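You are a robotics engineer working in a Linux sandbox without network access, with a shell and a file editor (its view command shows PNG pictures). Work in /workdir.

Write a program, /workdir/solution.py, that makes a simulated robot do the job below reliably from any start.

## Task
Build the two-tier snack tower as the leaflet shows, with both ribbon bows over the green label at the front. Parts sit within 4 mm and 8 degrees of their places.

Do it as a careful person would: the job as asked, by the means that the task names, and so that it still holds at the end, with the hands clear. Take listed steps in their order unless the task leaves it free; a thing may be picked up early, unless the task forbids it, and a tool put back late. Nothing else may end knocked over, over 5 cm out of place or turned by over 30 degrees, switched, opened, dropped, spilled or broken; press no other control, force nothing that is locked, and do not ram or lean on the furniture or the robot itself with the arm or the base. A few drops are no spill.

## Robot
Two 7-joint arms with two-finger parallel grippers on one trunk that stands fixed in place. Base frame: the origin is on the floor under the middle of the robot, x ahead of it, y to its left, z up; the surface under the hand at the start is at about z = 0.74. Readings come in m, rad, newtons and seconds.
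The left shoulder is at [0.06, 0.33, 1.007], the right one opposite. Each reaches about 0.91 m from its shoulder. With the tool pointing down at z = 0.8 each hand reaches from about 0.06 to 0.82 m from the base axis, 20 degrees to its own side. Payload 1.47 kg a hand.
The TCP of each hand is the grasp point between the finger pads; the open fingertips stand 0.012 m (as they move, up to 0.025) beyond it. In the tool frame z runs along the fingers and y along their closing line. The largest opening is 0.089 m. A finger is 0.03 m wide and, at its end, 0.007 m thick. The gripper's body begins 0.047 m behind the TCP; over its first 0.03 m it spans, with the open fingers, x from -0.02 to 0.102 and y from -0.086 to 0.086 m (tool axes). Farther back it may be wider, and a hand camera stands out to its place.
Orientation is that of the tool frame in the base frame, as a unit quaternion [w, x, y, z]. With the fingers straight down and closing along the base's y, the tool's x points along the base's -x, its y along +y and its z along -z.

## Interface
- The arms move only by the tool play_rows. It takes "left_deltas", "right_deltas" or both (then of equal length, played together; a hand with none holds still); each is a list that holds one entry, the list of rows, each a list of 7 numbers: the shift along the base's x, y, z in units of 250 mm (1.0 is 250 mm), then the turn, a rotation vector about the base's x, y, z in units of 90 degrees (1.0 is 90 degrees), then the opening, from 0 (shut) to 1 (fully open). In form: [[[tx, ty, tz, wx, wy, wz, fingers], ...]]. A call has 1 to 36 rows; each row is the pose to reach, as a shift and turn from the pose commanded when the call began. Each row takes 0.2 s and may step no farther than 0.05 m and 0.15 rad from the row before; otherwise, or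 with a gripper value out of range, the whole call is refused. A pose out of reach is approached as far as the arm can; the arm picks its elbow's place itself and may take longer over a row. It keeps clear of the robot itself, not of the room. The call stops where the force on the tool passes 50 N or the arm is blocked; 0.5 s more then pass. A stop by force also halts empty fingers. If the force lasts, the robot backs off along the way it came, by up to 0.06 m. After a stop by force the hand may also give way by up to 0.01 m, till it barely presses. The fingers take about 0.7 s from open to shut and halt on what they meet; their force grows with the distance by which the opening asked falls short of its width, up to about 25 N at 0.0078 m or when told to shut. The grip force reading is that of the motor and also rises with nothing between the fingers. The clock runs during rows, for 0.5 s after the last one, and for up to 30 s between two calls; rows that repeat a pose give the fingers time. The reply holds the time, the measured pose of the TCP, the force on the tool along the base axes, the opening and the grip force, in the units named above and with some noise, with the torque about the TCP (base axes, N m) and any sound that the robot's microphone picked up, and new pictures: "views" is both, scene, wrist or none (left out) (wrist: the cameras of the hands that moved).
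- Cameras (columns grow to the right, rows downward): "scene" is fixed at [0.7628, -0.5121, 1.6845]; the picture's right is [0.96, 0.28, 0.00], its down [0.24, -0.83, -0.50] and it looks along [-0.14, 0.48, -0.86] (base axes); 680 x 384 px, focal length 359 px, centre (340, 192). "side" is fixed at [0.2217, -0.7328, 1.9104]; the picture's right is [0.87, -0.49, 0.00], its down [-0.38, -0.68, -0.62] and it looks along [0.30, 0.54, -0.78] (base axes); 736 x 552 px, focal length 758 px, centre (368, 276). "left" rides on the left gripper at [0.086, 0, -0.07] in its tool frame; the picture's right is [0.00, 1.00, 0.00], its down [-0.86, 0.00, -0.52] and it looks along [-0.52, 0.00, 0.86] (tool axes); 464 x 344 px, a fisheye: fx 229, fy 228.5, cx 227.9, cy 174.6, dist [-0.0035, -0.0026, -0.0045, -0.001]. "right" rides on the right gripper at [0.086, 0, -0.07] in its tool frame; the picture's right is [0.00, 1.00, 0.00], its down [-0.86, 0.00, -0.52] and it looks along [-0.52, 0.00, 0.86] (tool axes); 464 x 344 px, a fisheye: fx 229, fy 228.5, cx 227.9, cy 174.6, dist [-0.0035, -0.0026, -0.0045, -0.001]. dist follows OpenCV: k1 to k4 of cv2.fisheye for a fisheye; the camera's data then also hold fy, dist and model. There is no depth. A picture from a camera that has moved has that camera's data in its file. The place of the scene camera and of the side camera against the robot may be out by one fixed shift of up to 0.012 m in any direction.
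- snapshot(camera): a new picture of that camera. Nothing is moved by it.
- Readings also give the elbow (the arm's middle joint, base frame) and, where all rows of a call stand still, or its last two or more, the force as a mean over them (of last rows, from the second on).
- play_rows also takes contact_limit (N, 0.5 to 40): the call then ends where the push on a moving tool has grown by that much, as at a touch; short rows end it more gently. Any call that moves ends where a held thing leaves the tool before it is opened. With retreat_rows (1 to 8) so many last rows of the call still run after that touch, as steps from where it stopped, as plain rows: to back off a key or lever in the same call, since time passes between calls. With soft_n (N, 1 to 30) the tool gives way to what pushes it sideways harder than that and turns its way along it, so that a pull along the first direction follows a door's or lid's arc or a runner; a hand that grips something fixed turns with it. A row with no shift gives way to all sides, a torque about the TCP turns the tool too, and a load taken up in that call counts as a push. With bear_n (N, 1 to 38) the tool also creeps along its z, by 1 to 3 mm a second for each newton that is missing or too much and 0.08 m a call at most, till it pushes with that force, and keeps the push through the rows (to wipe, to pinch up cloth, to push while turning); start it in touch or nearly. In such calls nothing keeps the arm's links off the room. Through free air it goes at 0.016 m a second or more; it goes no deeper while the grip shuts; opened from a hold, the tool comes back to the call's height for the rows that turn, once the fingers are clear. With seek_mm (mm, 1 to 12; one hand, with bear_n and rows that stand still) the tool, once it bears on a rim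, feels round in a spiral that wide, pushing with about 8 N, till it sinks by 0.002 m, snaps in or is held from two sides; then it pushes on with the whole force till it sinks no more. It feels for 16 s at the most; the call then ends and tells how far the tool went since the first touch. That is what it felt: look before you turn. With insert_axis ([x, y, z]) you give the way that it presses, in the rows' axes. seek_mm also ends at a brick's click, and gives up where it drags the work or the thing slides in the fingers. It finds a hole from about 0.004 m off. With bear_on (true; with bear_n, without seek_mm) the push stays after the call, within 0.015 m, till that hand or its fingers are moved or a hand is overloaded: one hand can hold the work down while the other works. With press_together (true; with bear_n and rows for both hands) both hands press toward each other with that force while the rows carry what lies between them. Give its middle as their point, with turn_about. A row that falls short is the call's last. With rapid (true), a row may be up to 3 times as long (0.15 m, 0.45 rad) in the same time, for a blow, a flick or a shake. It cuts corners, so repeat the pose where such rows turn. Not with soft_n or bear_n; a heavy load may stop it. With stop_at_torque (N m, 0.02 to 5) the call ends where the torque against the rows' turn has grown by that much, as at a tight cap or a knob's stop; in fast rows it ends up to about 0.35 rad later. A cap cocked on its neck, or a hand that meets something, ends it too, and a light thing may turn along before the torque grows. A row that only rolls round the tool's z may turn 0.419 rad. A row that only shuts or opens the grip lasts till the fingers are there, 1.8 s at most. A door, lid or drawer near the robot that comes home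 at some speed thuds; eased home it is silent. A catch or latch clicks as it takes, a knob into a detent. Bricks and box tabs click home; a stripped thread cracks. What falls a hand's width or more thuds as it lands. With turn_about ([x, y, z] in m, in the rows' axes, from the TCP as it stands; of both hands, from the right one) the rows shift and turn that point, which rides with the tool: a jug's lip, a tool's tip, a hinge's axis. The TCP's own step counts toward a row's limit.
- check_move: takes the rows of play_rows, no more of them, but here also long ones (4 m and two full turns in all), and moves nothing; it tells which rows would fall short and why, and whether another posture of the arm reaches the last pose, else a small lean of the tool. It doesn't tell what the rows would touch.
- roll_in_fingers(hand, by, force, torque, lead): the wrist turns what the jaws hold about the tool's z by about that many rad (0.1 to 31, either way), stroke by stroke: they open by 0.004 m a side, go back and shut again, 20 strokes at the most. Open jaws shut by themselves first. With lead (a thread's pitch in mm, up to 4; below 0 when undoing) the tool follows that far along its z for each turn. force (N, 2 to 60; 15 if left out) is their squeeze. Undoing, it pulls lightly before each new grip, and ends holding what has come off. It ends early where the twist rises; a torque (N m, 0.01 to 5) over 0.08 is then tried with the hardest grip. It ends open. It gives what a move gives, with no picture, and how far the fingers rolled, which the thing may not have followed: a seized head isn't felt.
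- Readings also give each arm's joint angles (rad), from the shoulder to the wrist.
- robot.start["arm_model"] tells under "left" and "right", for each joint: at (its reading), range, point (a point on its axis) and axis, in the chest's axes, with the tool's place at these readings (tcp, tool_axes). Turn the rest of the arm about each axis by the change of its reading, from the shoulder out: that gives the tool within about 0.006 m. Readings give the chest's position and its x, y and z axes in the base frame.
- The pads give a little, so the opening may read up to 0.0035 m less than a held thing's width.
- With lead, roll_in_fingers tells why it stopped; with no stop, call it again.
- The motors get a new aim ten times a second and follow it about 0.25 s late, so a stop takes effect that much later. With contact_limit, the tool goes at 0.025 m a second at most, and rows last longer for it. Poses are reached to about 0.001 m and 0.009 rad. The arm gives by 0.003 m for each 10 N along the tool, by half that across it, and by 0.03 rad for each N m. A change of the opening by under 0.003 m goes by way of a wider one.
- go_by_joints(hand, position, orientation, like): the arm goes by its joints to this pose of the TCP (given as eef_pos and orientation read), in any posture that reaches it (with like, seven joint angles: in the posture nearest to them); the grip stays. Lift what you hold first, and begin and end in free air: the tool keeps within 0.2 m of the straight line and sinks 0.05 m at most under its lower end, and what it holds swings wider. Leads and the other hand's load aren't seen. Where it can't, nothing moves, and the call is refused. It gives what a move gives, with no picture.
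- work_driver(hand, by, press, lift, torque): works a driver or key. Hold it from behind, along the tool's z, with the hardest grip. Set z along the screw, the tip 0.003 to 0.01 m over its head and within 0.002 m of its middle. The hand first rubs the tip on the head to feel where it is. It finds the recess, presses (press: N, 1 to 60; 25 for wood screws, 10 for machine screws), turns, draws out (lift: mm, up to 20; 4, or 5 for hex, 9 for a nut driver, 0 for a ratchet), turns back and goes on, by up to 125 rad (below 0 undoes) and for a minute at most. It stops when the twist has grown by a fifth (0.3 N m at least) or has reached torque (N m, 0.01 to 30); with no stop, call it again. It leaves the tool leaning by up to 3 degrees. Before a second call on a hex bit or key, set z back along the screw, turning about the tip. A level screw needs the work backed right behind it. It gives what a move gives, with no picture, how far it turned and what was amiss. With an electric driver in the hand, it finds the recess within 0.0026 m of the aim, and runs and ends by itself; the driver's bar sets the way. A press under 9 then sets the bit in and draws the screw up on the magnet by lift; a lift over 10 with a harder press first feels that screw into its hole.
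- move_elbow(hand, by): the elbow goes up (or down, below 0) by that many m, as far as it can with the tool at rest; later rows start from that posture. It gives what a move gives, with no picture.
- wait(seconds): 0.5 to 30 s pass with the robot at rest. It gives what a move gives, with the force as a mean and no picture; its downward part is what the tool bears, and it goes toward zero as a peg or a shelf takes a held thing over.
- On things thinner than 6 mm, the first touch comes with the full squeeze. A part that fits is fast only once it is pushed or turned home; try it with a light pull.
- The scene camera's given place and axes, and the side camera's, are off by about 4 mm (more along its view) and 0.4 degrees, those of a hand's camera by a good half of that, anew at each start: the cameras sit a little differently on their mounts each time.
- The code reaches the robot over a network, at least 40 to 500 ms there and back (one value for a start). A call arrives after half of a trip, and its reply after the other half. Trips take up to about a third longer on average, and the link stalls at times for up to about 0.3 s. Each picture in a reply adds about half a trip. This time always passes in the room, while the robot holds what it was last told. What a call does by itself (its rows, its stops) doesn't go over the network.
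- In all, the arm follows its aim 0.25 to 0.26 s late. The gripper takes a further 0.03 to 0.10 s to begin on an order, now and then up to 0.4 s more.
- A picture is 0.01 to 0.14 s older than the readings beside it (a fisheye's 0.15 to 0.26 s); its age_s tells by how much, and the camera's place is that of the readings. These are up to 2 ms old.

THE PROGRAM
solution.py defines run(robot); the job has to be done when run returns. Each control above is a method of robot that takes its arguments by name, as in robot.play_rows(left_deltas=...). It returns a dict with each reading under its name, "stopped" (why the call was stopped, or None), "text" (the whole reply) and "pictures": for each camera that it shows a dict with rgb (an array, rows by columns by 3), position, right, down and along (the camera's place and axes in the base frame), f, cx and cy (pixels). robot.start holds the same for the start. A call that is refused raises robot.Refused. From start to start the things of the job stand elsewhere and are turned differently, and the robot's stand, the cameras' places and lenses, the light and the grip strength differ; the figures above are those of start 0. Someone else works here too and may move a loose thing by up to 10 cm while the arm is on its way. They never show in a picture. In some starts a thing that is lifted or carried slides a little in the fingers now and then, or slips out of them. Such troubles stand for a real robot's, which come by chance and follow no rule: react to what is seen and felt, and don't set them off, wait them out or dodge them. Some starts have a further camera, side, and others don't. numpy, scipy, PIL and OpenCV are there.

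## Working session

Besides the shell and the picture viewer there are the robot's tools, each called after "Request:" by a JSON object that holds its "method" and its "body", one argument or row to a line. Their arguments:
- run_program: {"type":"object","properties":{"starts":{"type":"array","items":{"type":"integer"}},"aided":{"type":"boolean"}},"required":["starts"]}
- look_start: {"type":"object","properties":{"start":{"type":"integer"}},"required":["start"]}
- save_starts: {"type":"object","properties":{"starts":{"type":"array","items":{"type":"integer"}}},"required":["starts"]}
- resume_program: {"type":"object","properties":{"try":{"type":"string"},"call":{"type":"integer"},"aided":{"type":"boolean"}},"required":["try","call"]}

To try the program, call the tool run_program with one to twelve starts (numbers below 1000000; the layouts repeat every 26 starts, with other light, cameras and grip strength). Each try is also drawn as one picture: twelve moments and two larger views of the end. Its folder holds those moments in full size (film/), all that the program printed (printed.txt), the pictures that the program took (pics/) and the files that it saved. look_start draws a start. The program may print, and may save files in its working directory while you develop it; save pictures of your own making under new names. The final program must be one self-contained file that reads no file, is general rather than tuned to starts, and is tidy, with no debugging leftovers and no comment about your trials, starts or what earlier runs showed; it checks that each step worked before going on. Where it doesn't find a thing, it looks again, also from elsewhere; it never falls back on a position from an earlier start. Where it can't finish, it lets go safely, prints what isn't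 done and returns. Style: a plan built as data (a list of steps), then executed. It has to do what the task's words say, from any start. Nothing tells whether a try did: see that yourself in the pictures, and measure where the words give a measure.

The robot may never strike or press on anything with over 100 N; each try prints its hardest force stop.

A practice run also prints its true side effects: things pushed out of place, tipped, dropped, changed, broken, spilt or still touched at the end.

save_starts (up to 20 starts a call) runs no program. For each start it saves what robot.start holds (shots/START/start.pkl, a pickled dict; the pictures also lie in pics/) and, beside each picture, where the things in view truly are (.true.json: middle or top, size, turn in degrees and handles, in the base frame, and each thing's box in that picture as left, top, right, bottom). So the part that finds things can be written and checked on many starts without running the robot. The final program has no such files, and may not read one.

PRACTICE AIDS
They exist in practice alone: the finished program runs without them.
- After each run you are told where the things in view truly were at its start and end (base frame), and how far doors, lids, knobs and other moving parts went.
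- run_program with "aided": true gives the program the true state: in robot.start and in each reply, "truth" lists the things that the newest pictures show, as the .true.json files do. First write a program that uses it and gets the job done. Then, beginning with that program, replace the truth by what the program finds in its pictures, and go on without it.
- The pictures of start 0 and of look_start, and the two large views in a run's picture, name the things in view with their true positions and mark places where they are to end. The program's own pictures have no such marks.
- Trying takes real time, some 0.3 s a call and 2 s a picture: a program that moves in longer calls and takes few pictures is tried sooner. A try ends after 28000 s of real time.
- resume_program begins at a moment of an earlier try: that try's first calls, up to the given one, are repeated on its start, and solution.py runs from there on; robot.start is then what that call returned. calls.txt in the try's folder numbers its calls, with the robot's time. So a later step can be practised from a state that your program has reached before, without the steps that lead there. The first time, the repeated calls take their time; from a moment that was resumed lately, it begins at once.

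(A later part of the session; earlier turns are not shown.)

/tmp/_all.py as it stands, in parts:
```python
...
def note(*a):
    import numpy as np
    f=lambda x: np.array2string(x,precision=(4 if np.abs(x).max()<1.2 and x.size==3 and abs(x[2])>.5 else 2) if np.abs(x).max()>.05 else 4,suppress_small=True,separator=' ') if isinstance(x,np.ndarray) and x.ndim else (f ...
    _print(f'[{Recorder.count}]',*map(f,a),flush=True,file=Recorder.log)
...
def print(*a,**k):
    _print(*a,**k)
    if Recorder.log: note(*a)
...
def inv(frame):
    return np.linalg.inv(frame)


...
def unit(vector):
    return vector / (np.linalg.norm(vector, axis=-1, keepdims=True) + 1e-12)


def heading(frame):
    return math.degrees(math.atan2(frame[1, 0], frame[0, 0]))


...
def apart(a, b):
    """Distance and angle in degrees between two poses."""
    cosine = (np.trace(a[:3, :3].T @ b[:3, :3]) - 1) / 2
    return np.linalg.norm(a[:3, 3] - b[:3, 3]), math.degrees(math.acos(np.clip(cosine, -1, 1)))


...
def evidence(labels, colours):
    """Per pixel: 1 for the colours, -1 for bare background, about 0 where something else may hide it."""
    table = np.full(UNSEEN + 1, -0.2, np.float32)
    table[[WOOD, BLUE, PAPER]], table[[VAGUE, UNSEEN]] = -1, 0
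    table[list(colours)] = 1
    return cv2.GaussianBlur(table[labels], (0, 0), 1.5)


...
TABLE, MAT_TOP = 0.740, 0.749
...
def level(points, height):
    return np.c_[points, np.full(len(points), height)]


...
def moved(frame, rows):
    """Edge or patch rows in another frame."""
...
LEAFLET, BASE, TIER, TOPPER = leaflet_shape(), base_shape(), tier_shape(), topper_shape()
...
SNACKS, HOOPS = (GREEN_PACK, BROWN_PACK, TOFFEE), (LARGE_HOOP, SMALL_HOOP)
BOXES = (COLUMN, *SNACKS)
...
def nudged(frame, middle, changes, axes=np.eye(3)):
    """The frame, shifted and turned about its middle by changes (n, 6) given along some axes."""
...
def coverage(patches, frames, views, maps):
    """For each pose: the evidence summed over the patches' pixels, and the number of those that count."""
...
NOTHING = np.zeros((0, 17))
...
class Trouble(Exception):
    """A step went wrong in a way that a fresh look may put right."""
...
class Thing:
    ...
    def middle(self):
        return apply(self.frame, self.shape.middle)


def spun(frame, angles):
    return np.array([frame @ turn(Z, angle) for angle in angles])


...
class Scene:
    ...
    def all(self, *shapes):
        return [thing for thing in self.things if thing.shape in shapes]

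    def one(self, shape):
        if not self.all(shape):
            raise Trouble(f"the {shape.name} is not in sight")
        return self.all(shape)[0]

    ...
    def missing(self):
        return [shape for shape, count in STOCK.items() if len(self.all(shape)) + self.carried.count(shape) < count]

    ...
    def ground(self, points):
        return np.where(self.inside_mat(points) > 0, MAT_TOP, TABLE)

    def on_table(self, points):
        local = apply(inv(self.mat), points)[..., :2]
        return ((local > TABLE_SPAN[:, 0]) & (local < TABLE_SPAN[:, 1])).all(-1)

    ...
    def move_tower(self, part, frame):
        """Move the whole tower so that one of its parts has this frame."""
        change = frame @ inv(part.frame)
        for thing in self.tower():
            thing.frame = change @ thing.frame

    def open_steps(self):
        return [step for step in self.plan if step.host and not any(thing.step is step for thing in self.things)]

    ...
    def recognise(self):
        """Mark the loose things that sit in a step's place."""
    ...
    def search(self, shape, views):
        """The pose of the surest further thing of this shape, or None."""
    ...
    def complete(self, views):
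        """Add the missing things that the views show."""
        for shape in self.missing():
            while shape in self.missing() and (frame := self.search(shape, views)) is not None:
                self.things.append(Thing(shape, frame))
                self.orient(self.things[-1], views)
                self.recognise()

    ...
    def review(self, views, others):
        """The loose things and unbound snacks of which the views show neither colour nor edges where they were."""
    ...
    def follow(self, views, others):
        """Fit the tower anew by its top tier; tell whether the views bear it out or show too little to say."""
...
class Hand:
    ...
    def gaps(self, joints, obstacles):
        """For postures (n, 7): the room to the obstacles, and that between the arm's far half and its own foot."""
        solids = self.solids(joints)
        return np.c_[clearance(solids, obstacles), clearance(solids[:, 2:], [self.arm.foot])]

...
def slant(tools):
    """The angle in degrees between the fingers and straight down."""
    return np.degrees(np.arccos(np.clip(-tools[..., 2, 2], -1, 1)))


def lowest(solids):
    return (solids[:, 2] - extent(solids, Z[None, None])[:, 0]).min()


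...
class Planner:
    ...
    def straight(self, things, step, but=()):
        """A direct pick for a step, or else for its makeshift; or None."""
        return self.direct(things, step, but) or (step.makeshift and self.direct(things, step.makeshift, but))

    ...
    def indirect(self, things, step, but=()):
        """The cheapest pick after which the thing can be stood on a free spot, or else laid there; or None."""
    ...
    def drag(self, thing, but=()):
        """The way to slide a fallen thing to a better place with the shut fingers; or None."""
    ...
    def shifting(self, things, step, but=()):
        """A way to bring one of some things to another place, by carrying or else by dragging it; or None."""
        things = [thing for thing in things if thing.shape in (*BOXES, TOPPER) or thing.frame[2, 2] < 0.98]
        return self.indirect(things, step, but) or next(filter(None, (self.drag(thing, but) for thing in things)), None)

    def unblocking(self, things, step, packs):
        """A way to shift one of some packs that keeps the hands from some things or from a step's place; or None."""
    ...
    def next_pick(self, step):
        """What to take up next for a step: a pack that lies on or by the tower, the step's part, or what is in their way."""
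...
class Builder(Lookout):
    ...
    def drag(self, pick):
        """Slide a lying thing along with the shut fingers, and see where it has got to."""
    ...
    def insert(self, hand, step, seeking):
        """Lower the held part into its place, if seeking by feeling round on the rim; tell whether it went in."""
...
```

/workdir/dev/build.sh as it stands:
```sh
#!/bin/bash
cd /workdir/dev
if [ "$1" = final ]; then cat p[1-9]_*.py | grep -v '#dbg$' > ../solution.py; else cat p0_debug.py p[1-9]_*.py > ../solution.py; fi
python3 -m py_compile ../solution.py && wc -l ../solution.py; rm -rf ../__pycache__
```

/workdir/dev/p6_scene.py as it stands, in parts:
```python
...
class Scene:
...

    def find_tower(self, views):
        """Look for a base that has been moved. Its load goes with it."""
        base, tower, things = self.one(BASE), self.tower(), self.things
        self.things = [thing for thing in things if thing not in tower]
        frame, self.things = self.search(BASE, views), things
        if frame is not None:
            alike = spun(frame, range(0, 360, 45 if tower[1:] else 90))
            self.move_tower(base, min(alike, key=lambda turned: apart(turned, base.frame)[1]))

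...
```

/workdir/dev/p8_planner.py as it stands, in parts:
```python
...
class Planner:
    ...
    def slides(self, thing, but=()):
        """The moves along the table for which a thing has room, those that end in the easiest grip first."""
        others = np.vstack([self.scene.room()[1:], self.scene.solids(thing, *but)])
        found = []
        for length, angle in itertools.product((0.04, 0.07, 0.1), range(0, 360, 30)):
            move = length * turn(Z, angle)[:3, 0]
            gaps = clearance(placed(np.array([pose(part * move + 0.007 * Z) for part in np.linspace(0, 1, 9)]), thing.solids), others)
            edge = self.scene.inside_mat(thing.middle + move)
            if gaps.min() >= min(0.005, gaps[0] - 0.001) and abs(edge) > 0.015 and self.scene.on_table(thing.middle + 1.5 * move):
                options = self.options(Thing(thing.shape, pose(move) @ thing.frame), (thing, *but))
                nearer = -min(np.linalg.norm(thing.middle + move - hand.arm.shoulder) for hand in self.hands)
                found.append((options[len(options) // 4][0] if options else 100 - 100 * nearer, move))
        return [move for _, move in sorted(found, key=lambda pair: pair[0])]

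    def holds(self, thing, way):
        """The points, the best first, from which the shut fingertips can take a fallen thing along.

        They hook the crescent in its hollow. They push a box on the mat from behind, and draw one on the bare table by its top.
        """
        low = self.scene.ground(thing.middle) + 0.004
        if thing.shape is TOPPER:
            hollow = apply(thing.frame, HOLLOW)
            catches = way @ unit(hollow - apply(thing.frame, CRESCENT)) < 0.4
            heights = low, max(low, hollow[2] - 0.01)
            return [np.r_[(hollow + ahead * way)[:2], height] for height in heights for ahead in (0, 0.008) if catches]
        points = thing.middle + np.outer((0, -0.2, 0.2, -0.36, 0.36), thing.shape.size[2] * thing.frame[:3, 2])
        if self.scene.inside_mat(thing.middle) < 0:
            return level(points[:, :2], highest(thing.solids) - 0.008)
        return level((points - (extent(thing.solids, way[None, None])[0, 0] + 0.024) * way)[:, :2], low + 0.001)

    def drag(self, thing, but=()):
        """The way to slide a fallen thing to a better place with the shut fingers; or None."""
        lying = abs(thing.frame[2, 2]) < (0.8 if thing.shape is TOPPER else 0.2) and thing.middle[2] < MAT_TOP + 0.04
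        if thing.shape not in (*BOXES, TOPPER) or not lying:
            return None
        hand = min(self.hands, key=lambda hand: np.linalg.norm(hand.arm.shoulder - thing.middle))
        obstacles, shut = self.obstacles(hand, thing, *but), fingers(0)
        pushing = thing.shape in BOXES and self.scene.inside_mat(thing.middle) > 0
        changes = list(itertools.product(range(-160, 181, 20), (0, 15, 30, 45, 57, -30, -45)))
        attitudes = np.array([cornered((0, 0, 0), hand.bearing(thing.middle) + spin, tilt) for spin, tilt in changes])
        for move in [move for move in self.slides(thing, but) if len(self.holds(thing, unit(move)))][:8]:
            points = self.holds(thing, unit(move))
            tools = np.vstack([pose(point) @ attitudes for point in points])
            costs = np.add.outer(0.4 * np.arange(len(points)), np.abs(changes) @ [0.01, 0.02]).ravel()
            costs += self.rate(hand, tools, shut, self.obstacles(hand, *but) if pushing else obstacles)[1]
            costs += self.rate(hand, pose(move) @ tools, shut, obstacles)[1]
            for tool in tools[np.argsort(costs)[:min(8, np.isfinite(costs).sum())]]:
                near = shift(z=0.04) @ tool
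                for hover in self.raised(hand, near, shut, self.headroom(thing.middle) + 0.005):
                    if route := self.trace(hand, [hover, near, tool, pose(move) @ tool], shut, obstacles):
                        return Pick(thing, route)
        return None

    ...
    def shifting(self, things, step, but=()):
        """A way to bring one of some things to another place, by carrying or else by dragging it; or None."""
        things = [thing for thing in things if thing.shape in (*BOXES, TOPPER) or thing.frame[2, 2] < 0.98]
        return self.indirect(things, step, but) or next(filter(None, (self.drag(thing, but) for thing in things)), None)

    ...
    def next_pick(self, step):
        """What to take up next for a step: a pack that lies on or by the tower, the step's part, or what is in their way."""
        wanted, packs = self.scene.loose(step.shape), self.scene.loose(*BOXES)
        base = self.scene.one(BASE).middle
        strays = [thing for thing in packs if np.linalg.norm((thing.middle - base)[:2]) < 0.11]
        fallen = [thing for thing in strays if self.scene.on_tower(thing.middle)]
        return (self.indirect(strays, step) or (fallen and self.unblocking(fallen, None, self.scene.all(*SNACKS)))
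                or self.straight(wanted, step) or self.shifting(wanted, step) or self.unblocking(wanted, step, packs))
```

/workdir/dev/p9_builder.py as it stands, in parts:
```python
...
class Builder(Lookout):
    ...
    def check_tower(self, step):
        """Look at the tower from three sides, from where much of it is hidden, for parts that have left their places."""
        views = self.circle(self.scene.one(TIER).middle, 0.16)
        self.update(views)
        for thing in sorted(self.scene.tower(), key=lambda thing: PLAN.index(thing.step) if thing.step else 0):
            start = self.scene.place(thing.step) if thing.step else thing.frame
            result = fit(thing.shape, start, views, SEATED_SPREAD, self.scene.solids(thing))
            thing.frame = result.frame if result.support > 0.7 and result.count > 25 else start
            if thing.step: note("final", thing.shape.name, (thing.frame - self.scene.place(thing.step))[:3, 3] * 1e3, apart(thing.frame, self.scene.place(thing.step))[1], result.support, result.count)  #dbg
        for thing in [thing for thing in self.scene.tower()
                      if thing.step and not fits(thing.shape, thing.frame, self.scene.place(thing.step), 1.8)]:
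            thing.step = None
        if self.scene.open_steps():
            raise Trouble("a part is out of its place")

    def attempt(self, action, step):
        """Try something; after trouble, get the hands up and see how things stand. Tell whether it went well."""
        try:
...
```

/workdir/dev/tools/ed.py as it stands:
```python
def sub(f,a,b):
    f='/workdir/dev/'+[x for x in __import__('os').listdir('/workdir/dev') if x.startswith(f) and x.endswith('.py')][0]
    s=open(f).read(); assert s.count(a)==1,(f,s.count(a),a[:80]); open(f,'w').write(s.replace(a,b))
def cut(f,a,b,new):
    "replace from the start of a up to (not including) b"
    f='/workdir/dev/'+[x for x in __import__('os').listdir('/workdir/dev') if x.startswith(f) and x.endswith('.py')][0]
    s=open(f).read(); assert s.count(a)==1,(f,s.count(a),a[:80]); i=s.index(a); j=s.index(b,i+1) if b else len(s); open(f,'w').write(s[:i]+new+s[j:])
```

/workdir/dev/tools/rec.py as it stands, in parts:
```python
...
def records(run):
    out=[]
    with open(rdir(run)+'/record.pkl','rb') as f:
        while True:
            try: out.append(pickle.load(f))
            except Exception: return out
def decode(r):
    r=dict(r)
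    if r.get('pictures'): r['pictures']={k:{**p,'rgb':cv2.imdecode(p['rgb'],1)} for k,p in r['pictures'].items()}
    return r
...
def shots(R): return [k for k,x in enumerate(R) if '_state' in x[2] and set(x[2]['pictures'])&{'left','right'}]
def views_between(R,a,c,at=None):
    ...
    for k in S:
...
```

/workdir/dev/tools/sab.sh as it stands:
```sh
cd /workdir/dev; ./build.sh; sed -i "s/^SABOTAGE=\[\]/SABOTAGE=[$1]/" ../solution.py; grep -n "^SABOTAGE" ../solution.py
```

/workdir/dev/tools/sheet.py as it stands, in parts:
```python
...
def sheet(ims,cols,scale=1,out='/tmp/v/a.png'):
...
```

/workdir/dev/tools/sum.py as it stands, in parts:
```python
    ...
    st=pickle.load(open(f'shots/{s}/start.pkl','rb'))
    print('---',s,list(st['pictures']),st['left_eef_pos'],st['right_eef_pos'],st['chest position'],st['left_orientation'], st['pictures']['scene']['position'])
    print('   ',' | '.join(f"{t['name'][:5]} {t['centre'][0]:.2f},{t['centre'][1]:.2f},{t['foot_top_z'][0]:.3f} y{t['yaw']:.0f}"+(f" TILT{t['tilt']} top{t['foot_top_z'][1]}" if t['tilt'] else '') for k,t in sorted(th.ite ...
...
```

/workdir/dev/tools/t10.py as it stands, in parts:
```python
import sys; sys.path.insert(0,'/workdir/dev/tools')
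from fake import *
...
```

```bash
cd /workdir/dev; cat > /tmp/t125.py <<'E'
import sys; sys.path.insert(0,'/workdir/dev/tools')
from rec import *
R=records('027_start131'); S=shots(R)
for k in range(253,258): 
    r=R[k][2]; print(k,R[k][0],np.round(r['right_eef_pos'],3),r['right_gripper_width'],r['right_force'],r['clock'],str(r['stopped'])[:40], [l for l in r['text'].split('\n') if 'ound' in l][:1])
ks=[k for k in S if 248<k<=271][:9]; print(ks)
ims=[]
for k in ks[1:7]:
    p=decode(R[k][2])['pictures']; im=p[[s for s in p if s in('left','right')][0]]['rgb'].copy(); im=cv2.resize(im,None,fx=1.15,fy=1.15,interpolation=cv2.INTER_CUBIC); cv2.putText(im,str(k),(5,20),0,.7,(255,255,255),2); ims.append(im)
sheet(ims,3)
E
python3 /tmp/t125.py | cut -c1-220
```

```text
253 play_rows [ 0.483 -0.291  0.775] 0.0581 [-0.1, -0.2, 0.6] 449.4 None []
254 play_rows [ 0.483 -0.291  0.789] 0.0581 [-0.3, -0.6, -1.2] 450.4 None []
255 play_rows [ 0.483 -0.29   0.894] 0.0581 [0.1, 0.0, -0.5] 452.2 None []
256 go_by_joints [0.52  0.015 0.897] 0.0001 [-1.4, 3.1, -0.4] 454.1 stopped (right hand): the held thing lef []
257 go_by_joints [ 0.388 -0.023  0.954] 0.0001 [-0.4, -0.2, -0.5] 455.7 None []
[249, 251, 259, 261, 263, 267, 269, 271]
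```

View /tmp/v/a.png

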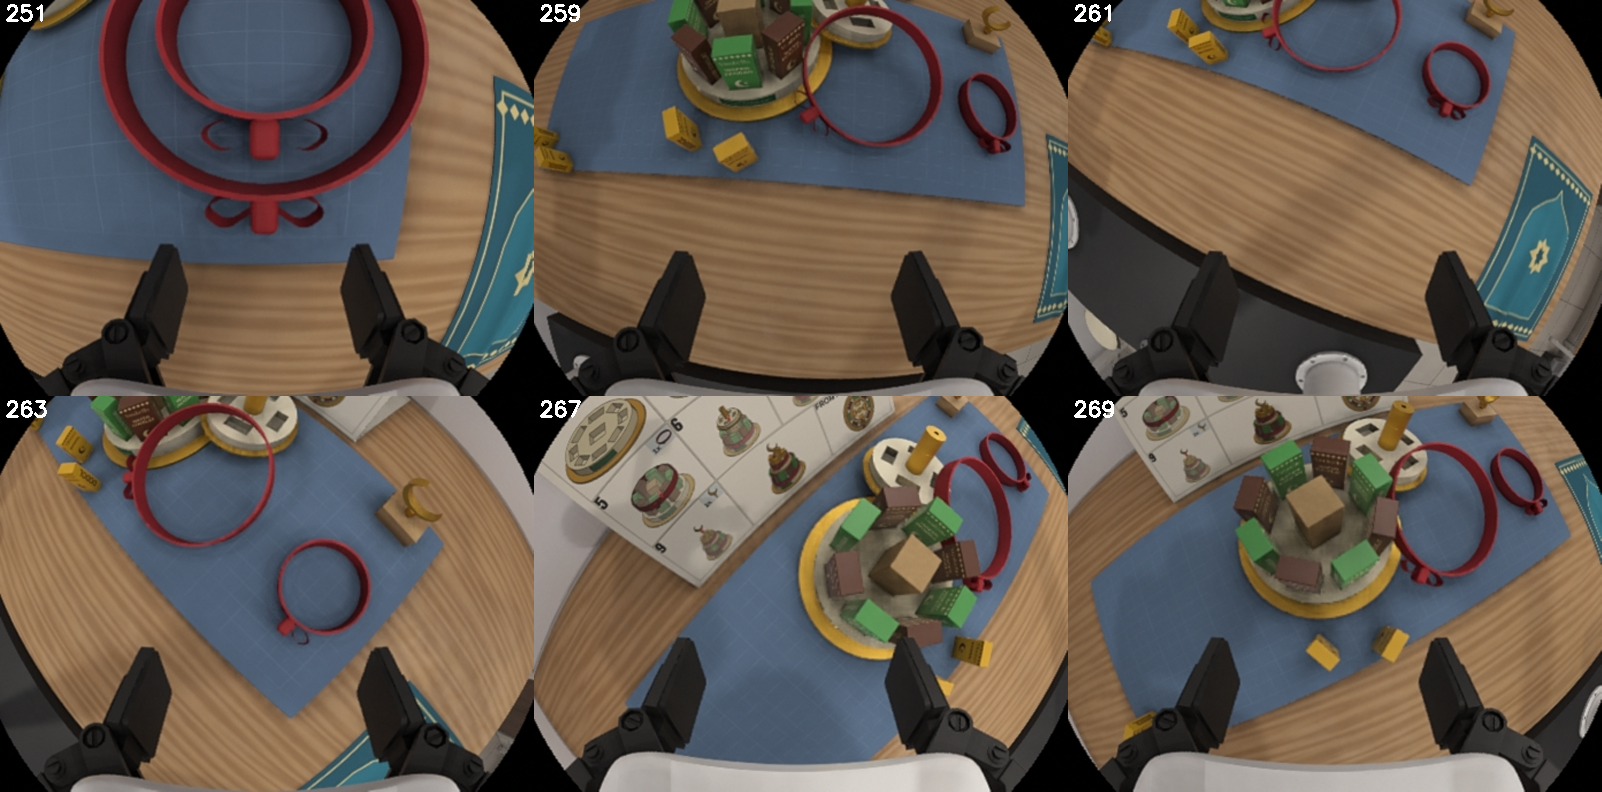

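```bash
cd /workdir/dev; grep -n "^def \|^class " p5_fit.py; sed -n '/^def coverage/,/^def tumbled/p' p5_fit.py; sed -n '/^def climb/,/^def [a-z_]*(.*):$/p' p5_fit.py | head -22; grep -h "measure large hoop\|measure small hoop" ../runs/0{19,20,23,24,27}_*/notes.txt | python3 -c "
import sys,re,collections
d=collections.defaultdict(list)
for l in sys.stdin:
    m=re.match(r'\[\d+\] measure (\w+) hoop \[(.*)\] (\S+)',l); d[m[1]].append(float(m[3]))
for k,v in d.items(): print(k,len(v),sorted(v)[len(v)//2],sorted(v)[-8:])"
grep -h " measure " ../runs/0{19,20,23,24,27}_*/notes.txt | awk '$(NF-2)>6' | cut -c1-90 | head -30
```

```text
10:def nudged(frame, middle, changes, axes=np.eye(3)):
20:def coverage(patches, frames, views, maps):
44:def guesses(shape, rest, views, maps, ground, count, rng):
65:def tumbled(shape, views, maps, count, rng):
81:def climb(shape, frame, views, maps, spread, rng, rounds=7, axes=np.eye(3)):
94:def visible_edges(shape, frame, view, others):
112:def edge_normals(view, edges, frame):
118:def find_edges(view, pixels, normals, reach, colours, outline):
139:class Fit:
145:def fit(shape, frame, views, spread=LEVEL_SPREAD, others=(), reach=5, pivot=None, mount_spread=(0,) * 6):
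188:def fit_held(shape, frame, tool, view, others, rng):
209:def presence(shape, frame, views, others):
def coverage(patches, frames, views, maps):
    """For each pose: the evidence summed over the patches' pixels, and the number of those that count."""
    frames = np.reshape(frames, (-1, 4, 4))
    score, area = np.zeros((2, len(frames)))
    points, normals = patches[:, :3].T.astype(np.float32), patches[:, 3:].T.astype(np.float32)
    offsets = (points * normals).sum(0)
    for view, weights in zip(views, maps):
        local = (inv(view.eye) @ frames).astype(np.float32)
        middles = local[:, :3, :3] @ points.mean(1) + local[:, :3, 3]
        reach = np.ptp(points, axis=1).max() / 2
        chosen = np.nonzero(middles[:, 2] + reach > 0.6 * np.linalg.norm(middles, axis=1))[0]
        for part in np.array_split(chosen, len(chosen) // 400 + 1):
            if len(part):
                axes, places = local[part, :3, :3], local[part, :3, 3]
                x, y, z = np.moveaxis(axes @ points + places[..., None], 1, 0)
                facing = -(places[:, None] @ axes)[:, 0] @ normals - offsets
                square = x * x + y * y + z * z
                size = np.maximum(facing, 0) / (square * np.sqrt(square)) * view.focal[0] ** 2
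                found = sample(weights, *view.pixels(x, y, z))
                score[part] += (size * found).sum(1)
                area[part] += (size * np.minimum(2 * np.abs(found), 1)).sum(1)
    return score, area


def guesses(shape, rest, views, maps, ground, count, rng):
    """Poses at rest that put a point of the shape on a pixel of its colour."""
    spots = [np.nonzero(weights > 0.6) for weights in maps]
    total = sum(len(rows) for rows, _ in spots)
    out = [np.zeros((0, 4, 4))]
    for view, (rows, columns) in zip(views, spots):
        picks = rng.integers(len(rows) or 1, size=count * len(rows) // max(total, 1))
        rays = view.rays(columns[picks], rows[picks])
        frames = np.tile(np.eye(4), (len(picks), 1, 1))
        frames[:, :3, :3] = about(2, rng.uniform(-np.pi, np.pi, len(picks)))
        frames = frames @ rest
        patches = shape.patches[rng.integers(len(shape.patches), size=len(picks))]
        points = (frames[:, :3, :3] @ patches[:, :3, None])[..., 0] + frames[:, :3, 3]
        normals = (frames[:, :3, :3] @ patches[:, 3:, None])[..., 0]
        lengths = (MAT_TOP + points[:, 2] - view.eye[2, 3]) / np.minimum(rays[:, 2], -1e-3)
        frames[:, :2, 3] += (view.eye[:3, 3] + lengths[:, None] * rays - points)[:, :2]
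        frames[:, 2, 3] += ground(frames[:, :3, :3] @ shape.middle + frames[:, :3, 3])
        out.append(frames[((normals * rays).sum(1) < 0) & (rays[:, 2] < -0.4)])
    return np.concatenate(out)


def tumbled(shape, views, maps, count, rng):
def climb(shape, frame, views, maps, spread, rng, rounds=7, axes=np.eye(3)):
    """The pose near the given one that covers its colour best, and its score."""
    for scale in np.geomspace(1, 0.12, rounds):
        changes = rng.normal(size=(90, 6)) * spread * scale * (rng.random((90, 6)) < 0.7)
        changes[0] = 0
        scores = coverage(shape.patches, nudged(frame, shape.middle, changes, axes), views, maps)[0]
        order = np.argsort(-scores)
        frames = nudged(frame, shape.middle, [changes[order[0]], changes[order[:8]].mean(0)], axes)
        scores = coverage(shape.patches, frames, views, maps)[0]
        frame = frames[scores.argmax()]
    return frame, scores.max()


def visible_edges(shape, frame, view, others):
large 55 0.716 [1.18, 1.19, 1.42, 1.46, 1.48, 1.87, 2.63, 2.93]
small 61 1.55 [2.65, 2.68, 2.71, 2.71, 2.78, 2.86, 2.9, 3.16]
```

```bash
cd /workdir/dev; cat > /tmp/e3.py <<'E'
import sys; sys.path.insert(0,'/workdir/dev/tools')
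from ed import *
cut('p6',"    def find_tower(self, views):",None,'''    def match_tower(self, views):
        """Slide and turn the whole tower to where its parts cover their colours best, if its edges bear that out."""
        base, tower = self.one(BASE), self.tower()
        maps = {thing.shape: [evidence(view.labels, thing.shape.colours) for view in views] for thing in tower}
        before = base.frame
        for scale in np.geomspace(1, 0.04, 7):
            changes = self.rng.normal(size=(300, 6)) * (0.05, 0.05, 0, 0, 0, 0.2) * scale
            changes[0] = 0
            moves = nudged(base.frame, BASE.middle, changes) @ inv(base.frame)
            scores = sum(coverage(thing.shape.patches, moves @ thing.frame, views, maps[thing.shape])[0] for thing in tower)
            self.move_tower(base, moves[scores.argmax()] @ base.frame)
        note("match", (base.frame - before)[:3, 3] * 1e3, heading(base.frame))  #dbg
        if not self.follow(views, NOTHING):
            self.move_tower(base, before)

    def find_tower(self, views):
        """Look for a base that has been moved. Its load goes with it."""
        base, tower, things = self.one(BASE), self.tower(), self.things
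        self.things = [thing for thing in things if thing not in tower]
        frame, self.things = self.search(BASE, views), things
        if frame is None:
            self.match_tower(views)
        else:
            alike = spun(frame, range(0, 360, 45 if tower[1:] else 90))
            self.move_tower(base, min(alike, key=lambda turned: apart(turned, base.frame)[1]))

    def update(self, views):
        """Follow the tower, forget the things that have left their places and look for all that is missing."""
        if self.all(BASE) and (self.one(BASE) in self.review(views, NOTHING) or not self.follow(views, NOTHING)):
            self.find_tower(views)
        gone = self.review(views, NOTHING)
        self.things = [thing for thing in self.things if thing not in gone or thing.shape is BASE]
        self.complete(views)
        self.recognise()


''')
E
python3 /tmp/e3.py; ./build.sh; cat > /tmp/t126.py <<'E'
import sys,time; sys.path.insert(0,'/workdir/dev/tools')
from rec import *
R=records('027_start131')
b,V=views_between(R,257,263,at=259)
t0=time.time(); b.scene.update(V); print(time.time()-t0,[s.name for s in b.scene.missing()],b.scene.one(BASE).middle,heading(b.scene.one(BASE).frame))
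_,V2=views_between(R,264,271,at=259)
t0=time.time(); b.scene.update(V2); print(time.time()-t0,[s.name for s in b.scene.missing()],b.scene.one(BASE).middle,heading(b.scene.one(BASE).frame))
_,V3=views_between(R,272,293,at=259)
t0=time.time(); b.scene.update(V3); print(time.time()-t0,[s.name for s in b.scene.missing()],b.scene.one(BASE).middle,heading(b.scene.one(BASE).frame))
print([s.words for s in b.scene.open_steps()][:2])
p=b.planner.next_pick(b.scene.open_steps()[0]); print(p and (p.thing.shape.name,p.route.hand.side,p.route.cost))
E
python3 /tmp/t126.py 2>&1 | cut -c1-150
```

```text
2409 ../solution.py
[263] gone upper tier [ 0.6898 -0.1504  0.799 ] 1191 4726 0.187 386
[263] gone base [0.6246 0.0344 0.781 ] 1370 1009 0.341 138
[263] gone green pack [ 0.6256 -0.0322  0.8091] 297 1066 0.373 83
[263] match [ 9.92 23.33  0.  ] 5.85
[263] follow base [-1.36  0.43  0.  ] 0.54 0.811 206
[263] gone upper tier [ 0.6898 -0.1504  0.799 ] 1191 4726 0.187 386
[263] search upper tier resting [ 0.7013 -0.0768  0.8078] 0.975 2.77 0.86
[263] search large hoop leaning [ 0.5822 -0.0917  0.7874] 0.948 2.88 0.82
3.349045515060425 [] [0.6332 0.0582 0.781 ] 6.394311550792341
[271] follow base [1.17 0.72 0.  ] 0.131 0.796 162
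0.21377348899841309 [] [0.6343 0.0589 0.781 ] 6.263605507569823
[293] follow base [-0.63  0.09  0.  ] 0.165 0.926 606
0.602473258972168 [] [0.6337 0.059  0.781 ] 6.428240437205989
['lower the large hoop round the packs', 'set the upper tier on the column']
None
```

```bash
cd /workdir/dev; cat > /tmp/e4.py <<'E'
import sys; sys.path.insert(0,'/workdir/dev/tools')
from ed import *
sub('p8','''        They hook the crescent in its hollow. They push a box on the mat from behind, and draw one on the bare table by its top.
        """
        low = self.scene.ground(thing.middle) + 0.004
''','''        They hook a hoop or the crescent from inside. They push a box on the mat from behind, and draw one on the
        bare table by its top.
        """
        low = self.scene.ground(thing.middle) + 0.004
        if thing.shape in HOOPS:
            return level((thing.frame[:3, 3] + np.outer((0.3, 0.15), thing.shape.size[0] * way))[:, :2], low)
''')
sub('p8','''        lying = abs(thing.frame[2, 2]) < (0.8 if thing.shape is TOPPER else 0.2) and thing.middle[2] < MAT_TOP + 0.04
        if thing.shape not in (*BOXES, TOPPER) or not lying:
            return None
''','''        lying = thing.shape in HOOPS or abs(thing.frame[2, 2]) < (0.8 if thing.shape is TOPPER else 0.2)
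        if thing.shape is TIER or not lying or lowest(thing.solids) > MAT_TOP + 0.02:
            return None
''')
sub('p8','''        things = [thing for thing in things if thing.shape in (*BOXES, TOPPER) or thing.frame[2, 2] < 0.98]
        return self.indirect(things, step, but) or next''','''        carried = [thing for thing in things if thing.shape in (*BOXES, TOPPER) or thing.frame[2, 2] < 0.98]
        return self.indirect(carried, step, but) or next''')
E
python3 /tmp/e4.py; ./build.sh; cat >> /tmp/t126.py <<'E'
if p: print([s[:3,3].round(3) for s in p.route.stops],slant(p.route.stops[2]))
E
python3 /tmp/t126.py 2>&1 | tail -2 | cut -c1-250; sed -n 255,257p ../runs/027_start131/calls.txt; EXTRA="b.hands[0].held=None; b.suspects=[np.array([.55,-.1,.8])]; b.attempt(lambda s:(_ for _ in ()).throw(Trouble('slip')),step)" python3 tools/resume.py 027_start131 256 259
```

```text
2412 ../solution.py
('large hoop', 'right', 0.8026547511735029)
[array([ 0.54 , -0.098,  0.9  ]), array([ 0.54 , -0.098,  0.817]), array([ 0.54 , -0.098,  0.777]), array([ 0.5  , -0.098,  0.777])] 0.0
255 454.1 s go_by_joints
256 455.7 s go_by_joints
257 457.3 s play_rows
2412 ../solution.py
state of picture 259 ['leaflet', 'upper tier', 'small hoop', 'toffee bar', 'toffee bar', 'toffee bar', 'toffee bar', 'crescent topper', "topper's stand", 'base']
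```

Request:
{"method": "resume_program", "body": {
  "try": "027_start131",
  "call": 256
}}

```text
start 131: the program ran to its end; ended at 902 s after 224 calls; force stops 0; side effects: st big is still touched; picture: runs/028_start131/film.png
truly, at the start (base frame, m): tower base middle [0.663, 0.056, 0.765], turned 178.0 degrees; pandan wafer pack middle [0.8, 0.368, 0.786], turned 56.0 degrees; chocolate wafer pack middle [0.681, 0.351, 0.795], turned 39.0 degrees; pandan wafer pack middle [0.483, 0.515, 0.786], turned -61.0 degrees; chocolate wafer pack middle [0.576, 0.414, 0.795], turned -31.0 degrees; pandan wafer pack middle [0.457, 0.411, 0.795], turned 116.0 degrees; chocolate wafer pack middle [0.617, 0.2, 0.795], turned 15.0 degrees; pandan wafer pack middle [0.739, 0.359, 0.795], turned 27.0 degrees; chocolate wafer pack middle [0.72, 0.501, 0.786], turned -38.0 degrees; toffee bar middle [0.467, 0.359, 0.784], turned -130.0 degrees; toffee bar middle [0.505, 0.42, 0.784], turned -55.0 degrees; toffee bar middle [0.503, 0.117, 0.784], turned 22.0 degrees; toffee bar middle [0.478, 0.048, 0.784], turned -58.0 degrees; card column middle [0.498, -0.122, 0.796], turned 28.0 degrees; upper tier middle [0.69, -0.15, 0.799], turned -90.0 degrees; large ribbon hoop middle [0.58, -0.29, 0.762], turned -90.0 degrees
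truly, at the end (base frame, m): tower base middle [0.608, 0.178, 0.765], turned -81.0 degrees; pandan wafer pack middle [0.542, 0.167, 0.809], turned -81.0 degrees; chocolate wafer pack middle [0.647, 0.232, 0.809], turned 144.0 degrees; pandan wafer pack middle [0.619, 0.113, 0.809], turned -171.0 degrees; chocolate wafer pack middle [0.57, 0.124, 0.809], turned 144.0 degrees; pandan wafer pack middle [0.598, 0.244, 0.809], turned 9.0 degrees; chocolate wafer pack middle [0.661, 0.139, 0.809], turned -126.0 degrees; pandan wafer pack middle [0.674, 0.19, 0.809], turned -81.0 degrees; chocolate wafer pack middle [0.554, 0.216, 0.809], turned 54.0 degrees; toffee bar middle [0.467, 0.359, 0.784], turned -130.0 degrees; toffee bar middle [0.505, 0.42, 0.784], turned -55.0 degrees; toffee bar middle [0.491, 0.126, 0.784], turned 62.0 degrees; toffee bar middle [0.478, 0.048, 0.784], turned -58.0 degrees; card column middle [0.608, 0.179, 0.81], turned 99.0 degrees; upper tier middle [0.705, -0.065, 0.799], turned -168.0 degrees; large ribbon hoop middle [0.218, -0.04, 0.753], turned 88.0 degrees
Trouble, find the parts: slip.
Not done: lower the large hoop round the packs.
Not done: set the upper tier on the column.
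Not done: put a toffee bar at the back of the upper tier.
Not done: put a toffee bar at the right of the upper tier.
Not done: put a toffee bar at the left of the upper tier.
Not done: put a toffee bar at the front of the upper tier.
Not done: lower the small hoop round the bars.
Not done: put the crescent in the post.
Not done: check the whole tower.
```

```bash
cd /workdir/dev; grep -v "SOUND\|STEP" ../runs/028_start131/notes.txt | head -52 | cut -c1-118
```

```text
[0] Trouble, find the parts: slip.
[7] gone upper tier [ 0.6898 -0.1504  0.799 ] 2146 7412 0.169 626
[7] gone toffee bar [0.5031 0.1166 0.784 ] 1217 603 0.352 219
[7] gone base [0.6246 0.0344 0.781 ] 739 3410 0.0994 161
[7] gone green pack [0.6911 0.0344 0.8091] 0 1036 0.364 55
[7] gone green pack [ 0.6256 -0.0322  0.8091] 0 2917 0.144 174
[7] gone green pack [0.5585 0.034  0.8092] 37 3018 0.196 143
[7] gone brown pack [ 0.6715 -0.0126  0.809 ] 0 1998 0.231 134
[7] gone brown pack [0.6709 0.0808 0.8091] 0 1369 0.224 85
[7] gone brown pack [ 0.5789 -0.0121  0.8089] 0 4049 0.158 196
[7] gone brown pack [0.578  0.0808 0.8092] 266 1435 0.309 149
[7] match [-16.85 143.63   0.  ] 9.79
[7] follow base [-0.28 -0.61  0.  ] 0.184 0.744 219
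[7] gone upper tier [ 0.6898 -0.1504  0.799 ] 2146 7412 0.169 626
[7] gone toffee bar [0.5031 0.1166 0.784 ] 1217 603 0.343 207
[7] search upper tier resting [ 0.7051 -0.0654  0.799 ] 1 3.21 0.98
[7] search large hoop leaning [0.5369 0.0081 0.7994] 0.905 2.96 0.72
[7] search toffee bar resting [0.4909 0.1253 0.784 ] 1 2.67 0.82
[7] fetch left large hoop [0.5369 0.0081 0.7994] slant 17.8 0.058 0.008 0.00387
[11] track large hoop [-0.18  0.26 -0.36] 0.937 0.98 148
[15] gripped 0 [0.66 1.15 0.31] 0.163 [-0.4 -0.4  0.7]
[17] set down [ 0.3253 -0.0729  0.74  ] [ 0. -0.  1.] 15
[21] measure large hoop [-0.06  0.49  0.22] 0.778 0.926 148
[23] short left [0.0004 0.0007 0.0146] stopped in row 10 (left hand): the force on the tool changed by as much as was 
[23] down at [-0.1497  1.1291 -0.8591]
[27] track large hoop [-0.23 -0.56  0.  ] 0.728 0.979 190
[27] drag right large hoop [ 0.3341 -0.0735  0.753 ] slant 0 [-0.03  0.06  0.  ] 0.809
[34] slid [-0.6421 -0.2166  0.6   ]
[43] follow base [-0.68 -0.57  0.  ] 0.448 0.986 70
[43] search large hoop resting [ 0.3057 -0.0287  0.753 ] 1 2.67 0.71
[43] drag right large hoop [ 0.3057 -0.0287  0.753 ] slant 30 [-0.04  0.    0.  ] 0.815
[49] slid [-0.07 -0.36 -0.23]
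[59] follow base [-0.0139 -0.037   0.    ] 0.0152 1 47
[59] search large hoop resting [ 0.2741 -0.0317  0.753 ] 1 2.72 0.72
[59] drag right large hoop [ 0.2741 -0.0317  0.753 ] slant 30 [-0.04  0.    0.  ] 0.815
[65] slid [0.2828 0.7371 0.569 ]
[74] follow base [-0.36  0.11  0.  ] 0.385 0.939 66
[74] search large hoop resting [ 0.2437 -0.0352  0.753 ] 1 2.71 0.71
[74] drag right large hoop [ 0.2437 -0.0352  0.753 ] slant 0 [ 0.0346 -0.02    0.    ] 1.19
[80] slid [ 0.2519 -0.7459 -0.6   ]
[89] follow base [ 0.24 -0.09  0.  ] 0.334 1 50
[89] search large hoop resting [ 0.2618 -0.048   0.753 ] 1 2.75 0.73
[89] drag right large hoop [ 0.2618 -0.048   0.753 ] slant 30 [-0.0346  0.02    0.    ] 0.815
[95] slid [-0.11  1.02 -0.43]
[104] follow base [-0.71 -0.08  0.  ] 0.179 0.987 75
[104] search large hoop resting [ 0.2391 -0.0394  0.753 ] 1 2.74 0.73
[104] drag right large hoop [ 0.2391 -0.0394  0.753 ] slant 0 [-0.02    0.0346  0.    ] 0.803
[110] slid [-0.32  0.01  0.1 ]
[119] follow base [0.39 0.29 0.  ] 0.00189 0.977 43
[119] search large hoop resting [ 0.2271 -0.019   0.753 ] 1 2.72 0.7
[119] drag right large hoop [ 0.2271 -0.019   0.753 ] slant 30 [ 0.02   -0.0346  0.    ] 0.815
[125] slid [0.93 0.07 0.07]
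```

```bash
cd /workdir/dev; cat > /tmp/e5.py <<'E'
import sys; sys.path.insert(0,'/workdir/dev/tools')
from ed import *
sub('p8','''        carried = [thing for thing in things if thing.shape in (*BOXES, TOPPER) or thing.frame[2, 2] < 0.98]
        return self.indirect(carried, step, but) or next(filter(None, (self.drag(thing, but) for thing in things)), None)
''','''        things = [thing for thing in things if thing.shape in (*BOXES, TOPPER) or thing.frame[2, 2] < 0.98]
        return self.indirect(things, step, but) or next(filter(None, (self.drag(thing, but) for thing in things)), None)
''')
sub('p8','''                or self.straight(wanted, step) or self.shifting(wanted, step) or self.unblocking(wanted, step, packs))
''','''                or self.straight(wanted, step) or self.shifting(wanted, step) or self.unblocking(wanted, step, packs)
                or (step.shape in HOOPS and wanted and self.drag(wanted[0])))
''')
sub('p8','''            if gaps.min() >= min(0.005, gaps[0] - 0.001) and abs(edge) > 0.015 and self.scene.on_table(thing.middle + 1.5 * move):
''','''            front = thing.middle + move + thing.shape.radius * unit(move)
            if gaps.min() >= min(0.005, gaps[0] - 0.001) and abs(edge) > 0.015 and self.scene.on_table(front):
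''')
E
python3 /tmp/e5.py; EXTRA="b.hands[0].held=None; b.suspects=[np.array([.55,-.1,.8])]; b.attempt(lambda s:(_ for _ in ()).throw(Trouble('slip')),step)" python3 tools/resume.py 027_start131 256 259 | head -1
```

```text
2414 ../solution.pyException ignored on flushing sys.stdout:
BrokenPipeError: [Errno 32] Broken pipe
```

Request:
{"method": "resume_program", "body": {
  "try": "027_start131",
  "call": 256
}}

```text
start 131: the program ran to its end; ended at 840 s after 222 calls; force stops 0; side effects: none; picture: runs/029_start131/film.png
truly, at the start (base frame, m): tower base middle [0.663, 0.056, 0.765], turned 178.0 degrees; pandan wafer pack middle [0.8, 0.368, 0.786], turned 56.0 degrees; chocolate wafer pack middle [0.681, 0.351, 0.795], turned 39.0 degrees; pandan wafer pack middle [0.483, 0.515, 0.786], turned -61.0 degrees; chocolate wafer pack middle [0.576, 0.414, 0.795], turned -31.0 degrees; pandan wafer pack middle [0.457, 0.411, 0.795], turned 116.0 degrees; chocolate wafer pack middle [0.617, 0.2, 0.795], turned 15.0 degrees; pandan wafer pack middle [0.739, 0.359, 0.795], turned 27.0 degrees; chocolate wafer pack middle [0.72, 0.501, 0.786], turned -38.0 degrees; toffee bar middle [0.467, 0.359, 0.784], turned -130.0 degrees; toffee bar middle [0.505, 0.42, 0.784], turned -55.0 degrees; toffee bar middle [0.503, 0.117, 0.784], turned 22.0 degrees; toffee bar middle [0.478, 0.048, 0.784], turned -58.0 degrees; card column middle [0.498, -0.122, 0.796], turned 28.0 degrees; upper tier middle [0.69, -0.15, 0.799], turned -90.0 degrees; large ribbon hoop middle [0.58, -0.29, 0.762], turned -90.0 degrees
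truly, at the end (base frame, m): tower base middle [0.608, 0.178, 0.765], turned -81.0 degrees; pandan wafer pack middle [0.542, 0.167, 0.809], turned -81.0 degrees; chocolate wafer pack middle [0.647, 0.232, 0.809], turned 144.0 degrees; pandan wafer pack middle [0.619, 0.113, 0.809], turned -171.0 degrees; chocolate wafer pack middle [0.57, 0.124, 0.809], turned 144.0 degrees; pandan wafer pack middle [0.598, 0.244, 0.809], turned 9.0 degrees; chocolate wafer pack middle [0.661, 0.139, 0.809], turned -126.0 degrees; pandan wafer pack middle [0.674, 0.19, 0.809], turned -81.0 degrees; chocolate wafer pack middle [0.554, 0.216, 0.809], turned 54.0 degrees; toffee bar middle [0.645, 0.184, 0.9], turned 99.0 degrees; toffee bar middle [0.613, 0.143, 0.9], turned -171.0 degrees; toffee bar middle [0.604, 0.214, 0.9], turned 9.0 degrees; toffee bar middle [0.572, 0.173, 0.9], turned 99.0 degrees; card column middle [0.608, 0.179, 0.81], turned 99.0 degrees; upper tier middle [0.609, 0.178, 0.897], turned -171.0 degrees; large ribbon hoop middle [0.599, 0.177, 0.794], turned -80.0 degrees
Trouble, find the parts: slip.
The tower is built.
```

```bash
cd /workdir/dev; python3 - <<'E'
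import sys; sys.path.insert(0,'/workdir/dev/tools')
from ed import *
sub('p9','''            raise Trouble("a part is out of its place")
''','''            raise Trouble("a part is out of its place")
        if (angle := abs(heading(self.scene.one(BASE).frame))) > 8:
            print(f"The loaded base has been pushed round: its label is {angle:.0f} degrees off the front.")
''')
E
./build.sh; mkdir -p old/v0520; cp p*.py old/v0520/; cat > tools/ends.py <<'E'
import sys; sys.path.insert(0,'/workdir/dev/tools')
from rec import *
ims=[]
for d in sorted(glob.glob(f'/workdir/runs/{sys.argv[1]}_*')):
    pics=sorted([p for p in glob.glob(d+'/pics/*.png')],key=lambda p:int(os.path.basename(p).split('_')[0]))[-2:-1]
    for p in pics:
        im=cv2.imread(p)[:,:,::-1][0:260,102:362].copy(); im=cv2.resize(im,None,fx=1.3,fy=1.3,interpolation=cv2.INTER_CUBIC)
        cv2.putText(im,os.path.basename(d)[4:],(5,20),0,.6,(255,255,255),2); ims.append(im)
sheet(ims,4)
E
python3 tools/ends.py 027; grep -h "final small hoop\|final crescent" ../runs/027_*/notes.txt | python3 -c "
import sys,re,numpy as np,collections
d=collections.defaultdict(list)
for l in sys.stdin:
    m=re.match(r'\[\d+\] final (\w+) \w+ \[(.*)\] (\S+) (\S+)',l); d[m[1]].append((np.linalg.norm(np.array(m[2].split(),float)),float(m[3]),float(m[4])))
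for k,v in d.items(): print(k,len(v),np.max(v,0).round(2),np.min(v,0).round(2))"
```

```text
2416 ../solution.py
small 11 [1.53 1.43 0.72] [0.   0.   0.53]
crescent 11 [1.6  2.63 0.82] [0.29 0.58 0.72]
```

View /tmp/v/a.png

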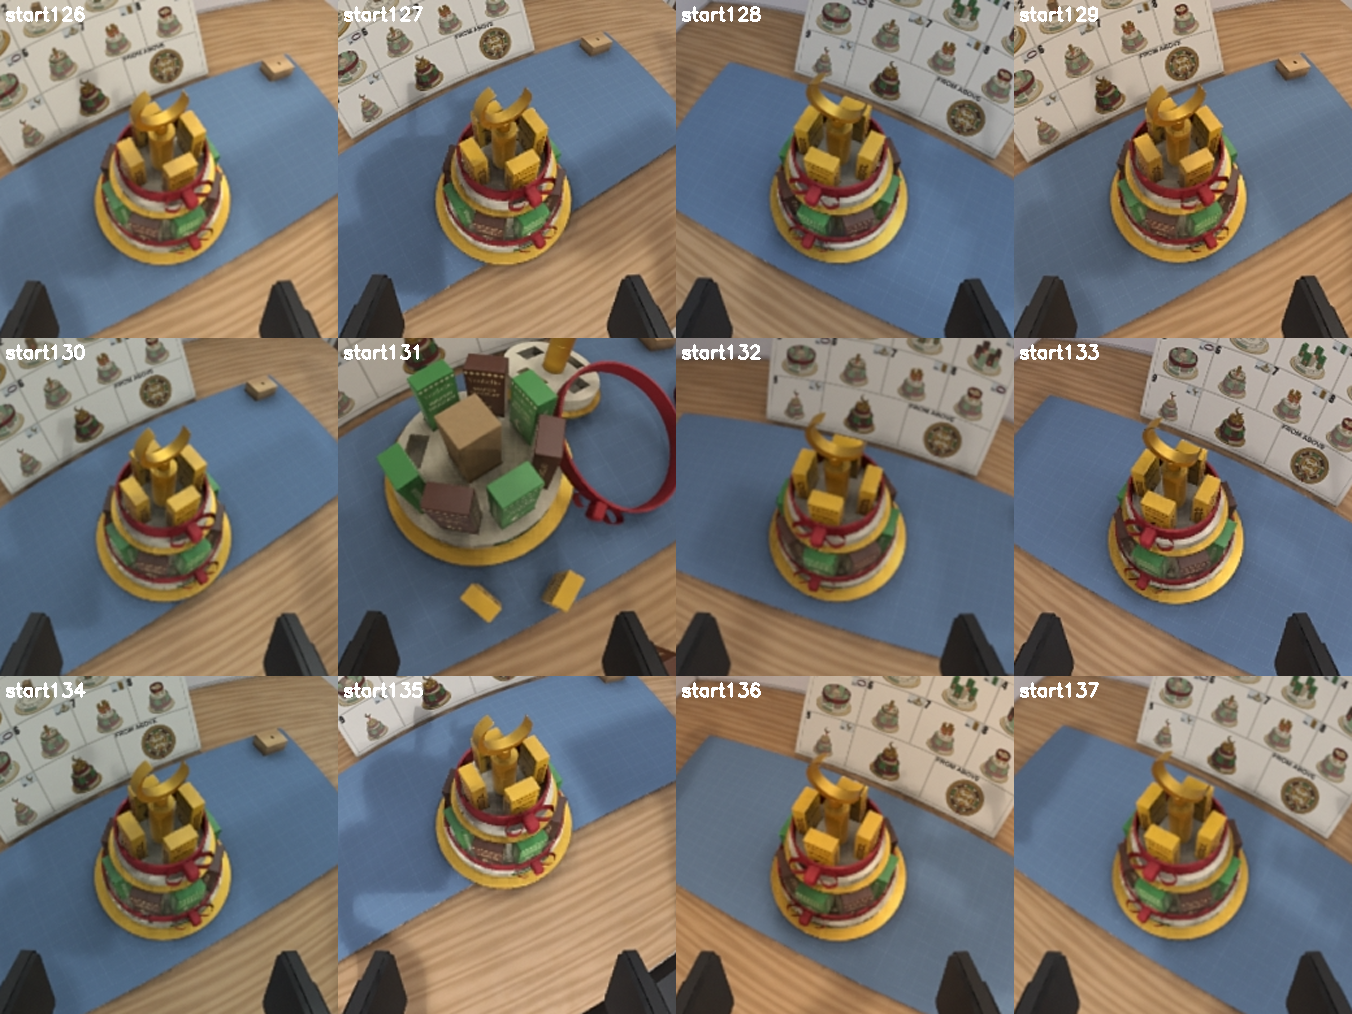

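```bash
cd /workdir/dev; bash tools/sab.sh "'large hoop','upper tier','toffee bar','small hoop','crescent topper','green pack'"
```

```text
2416 ../solution.py
2:SABOTAGE=['large hoop','upper tier','toffee bar','small hoop','crescent topper','green pack']
```

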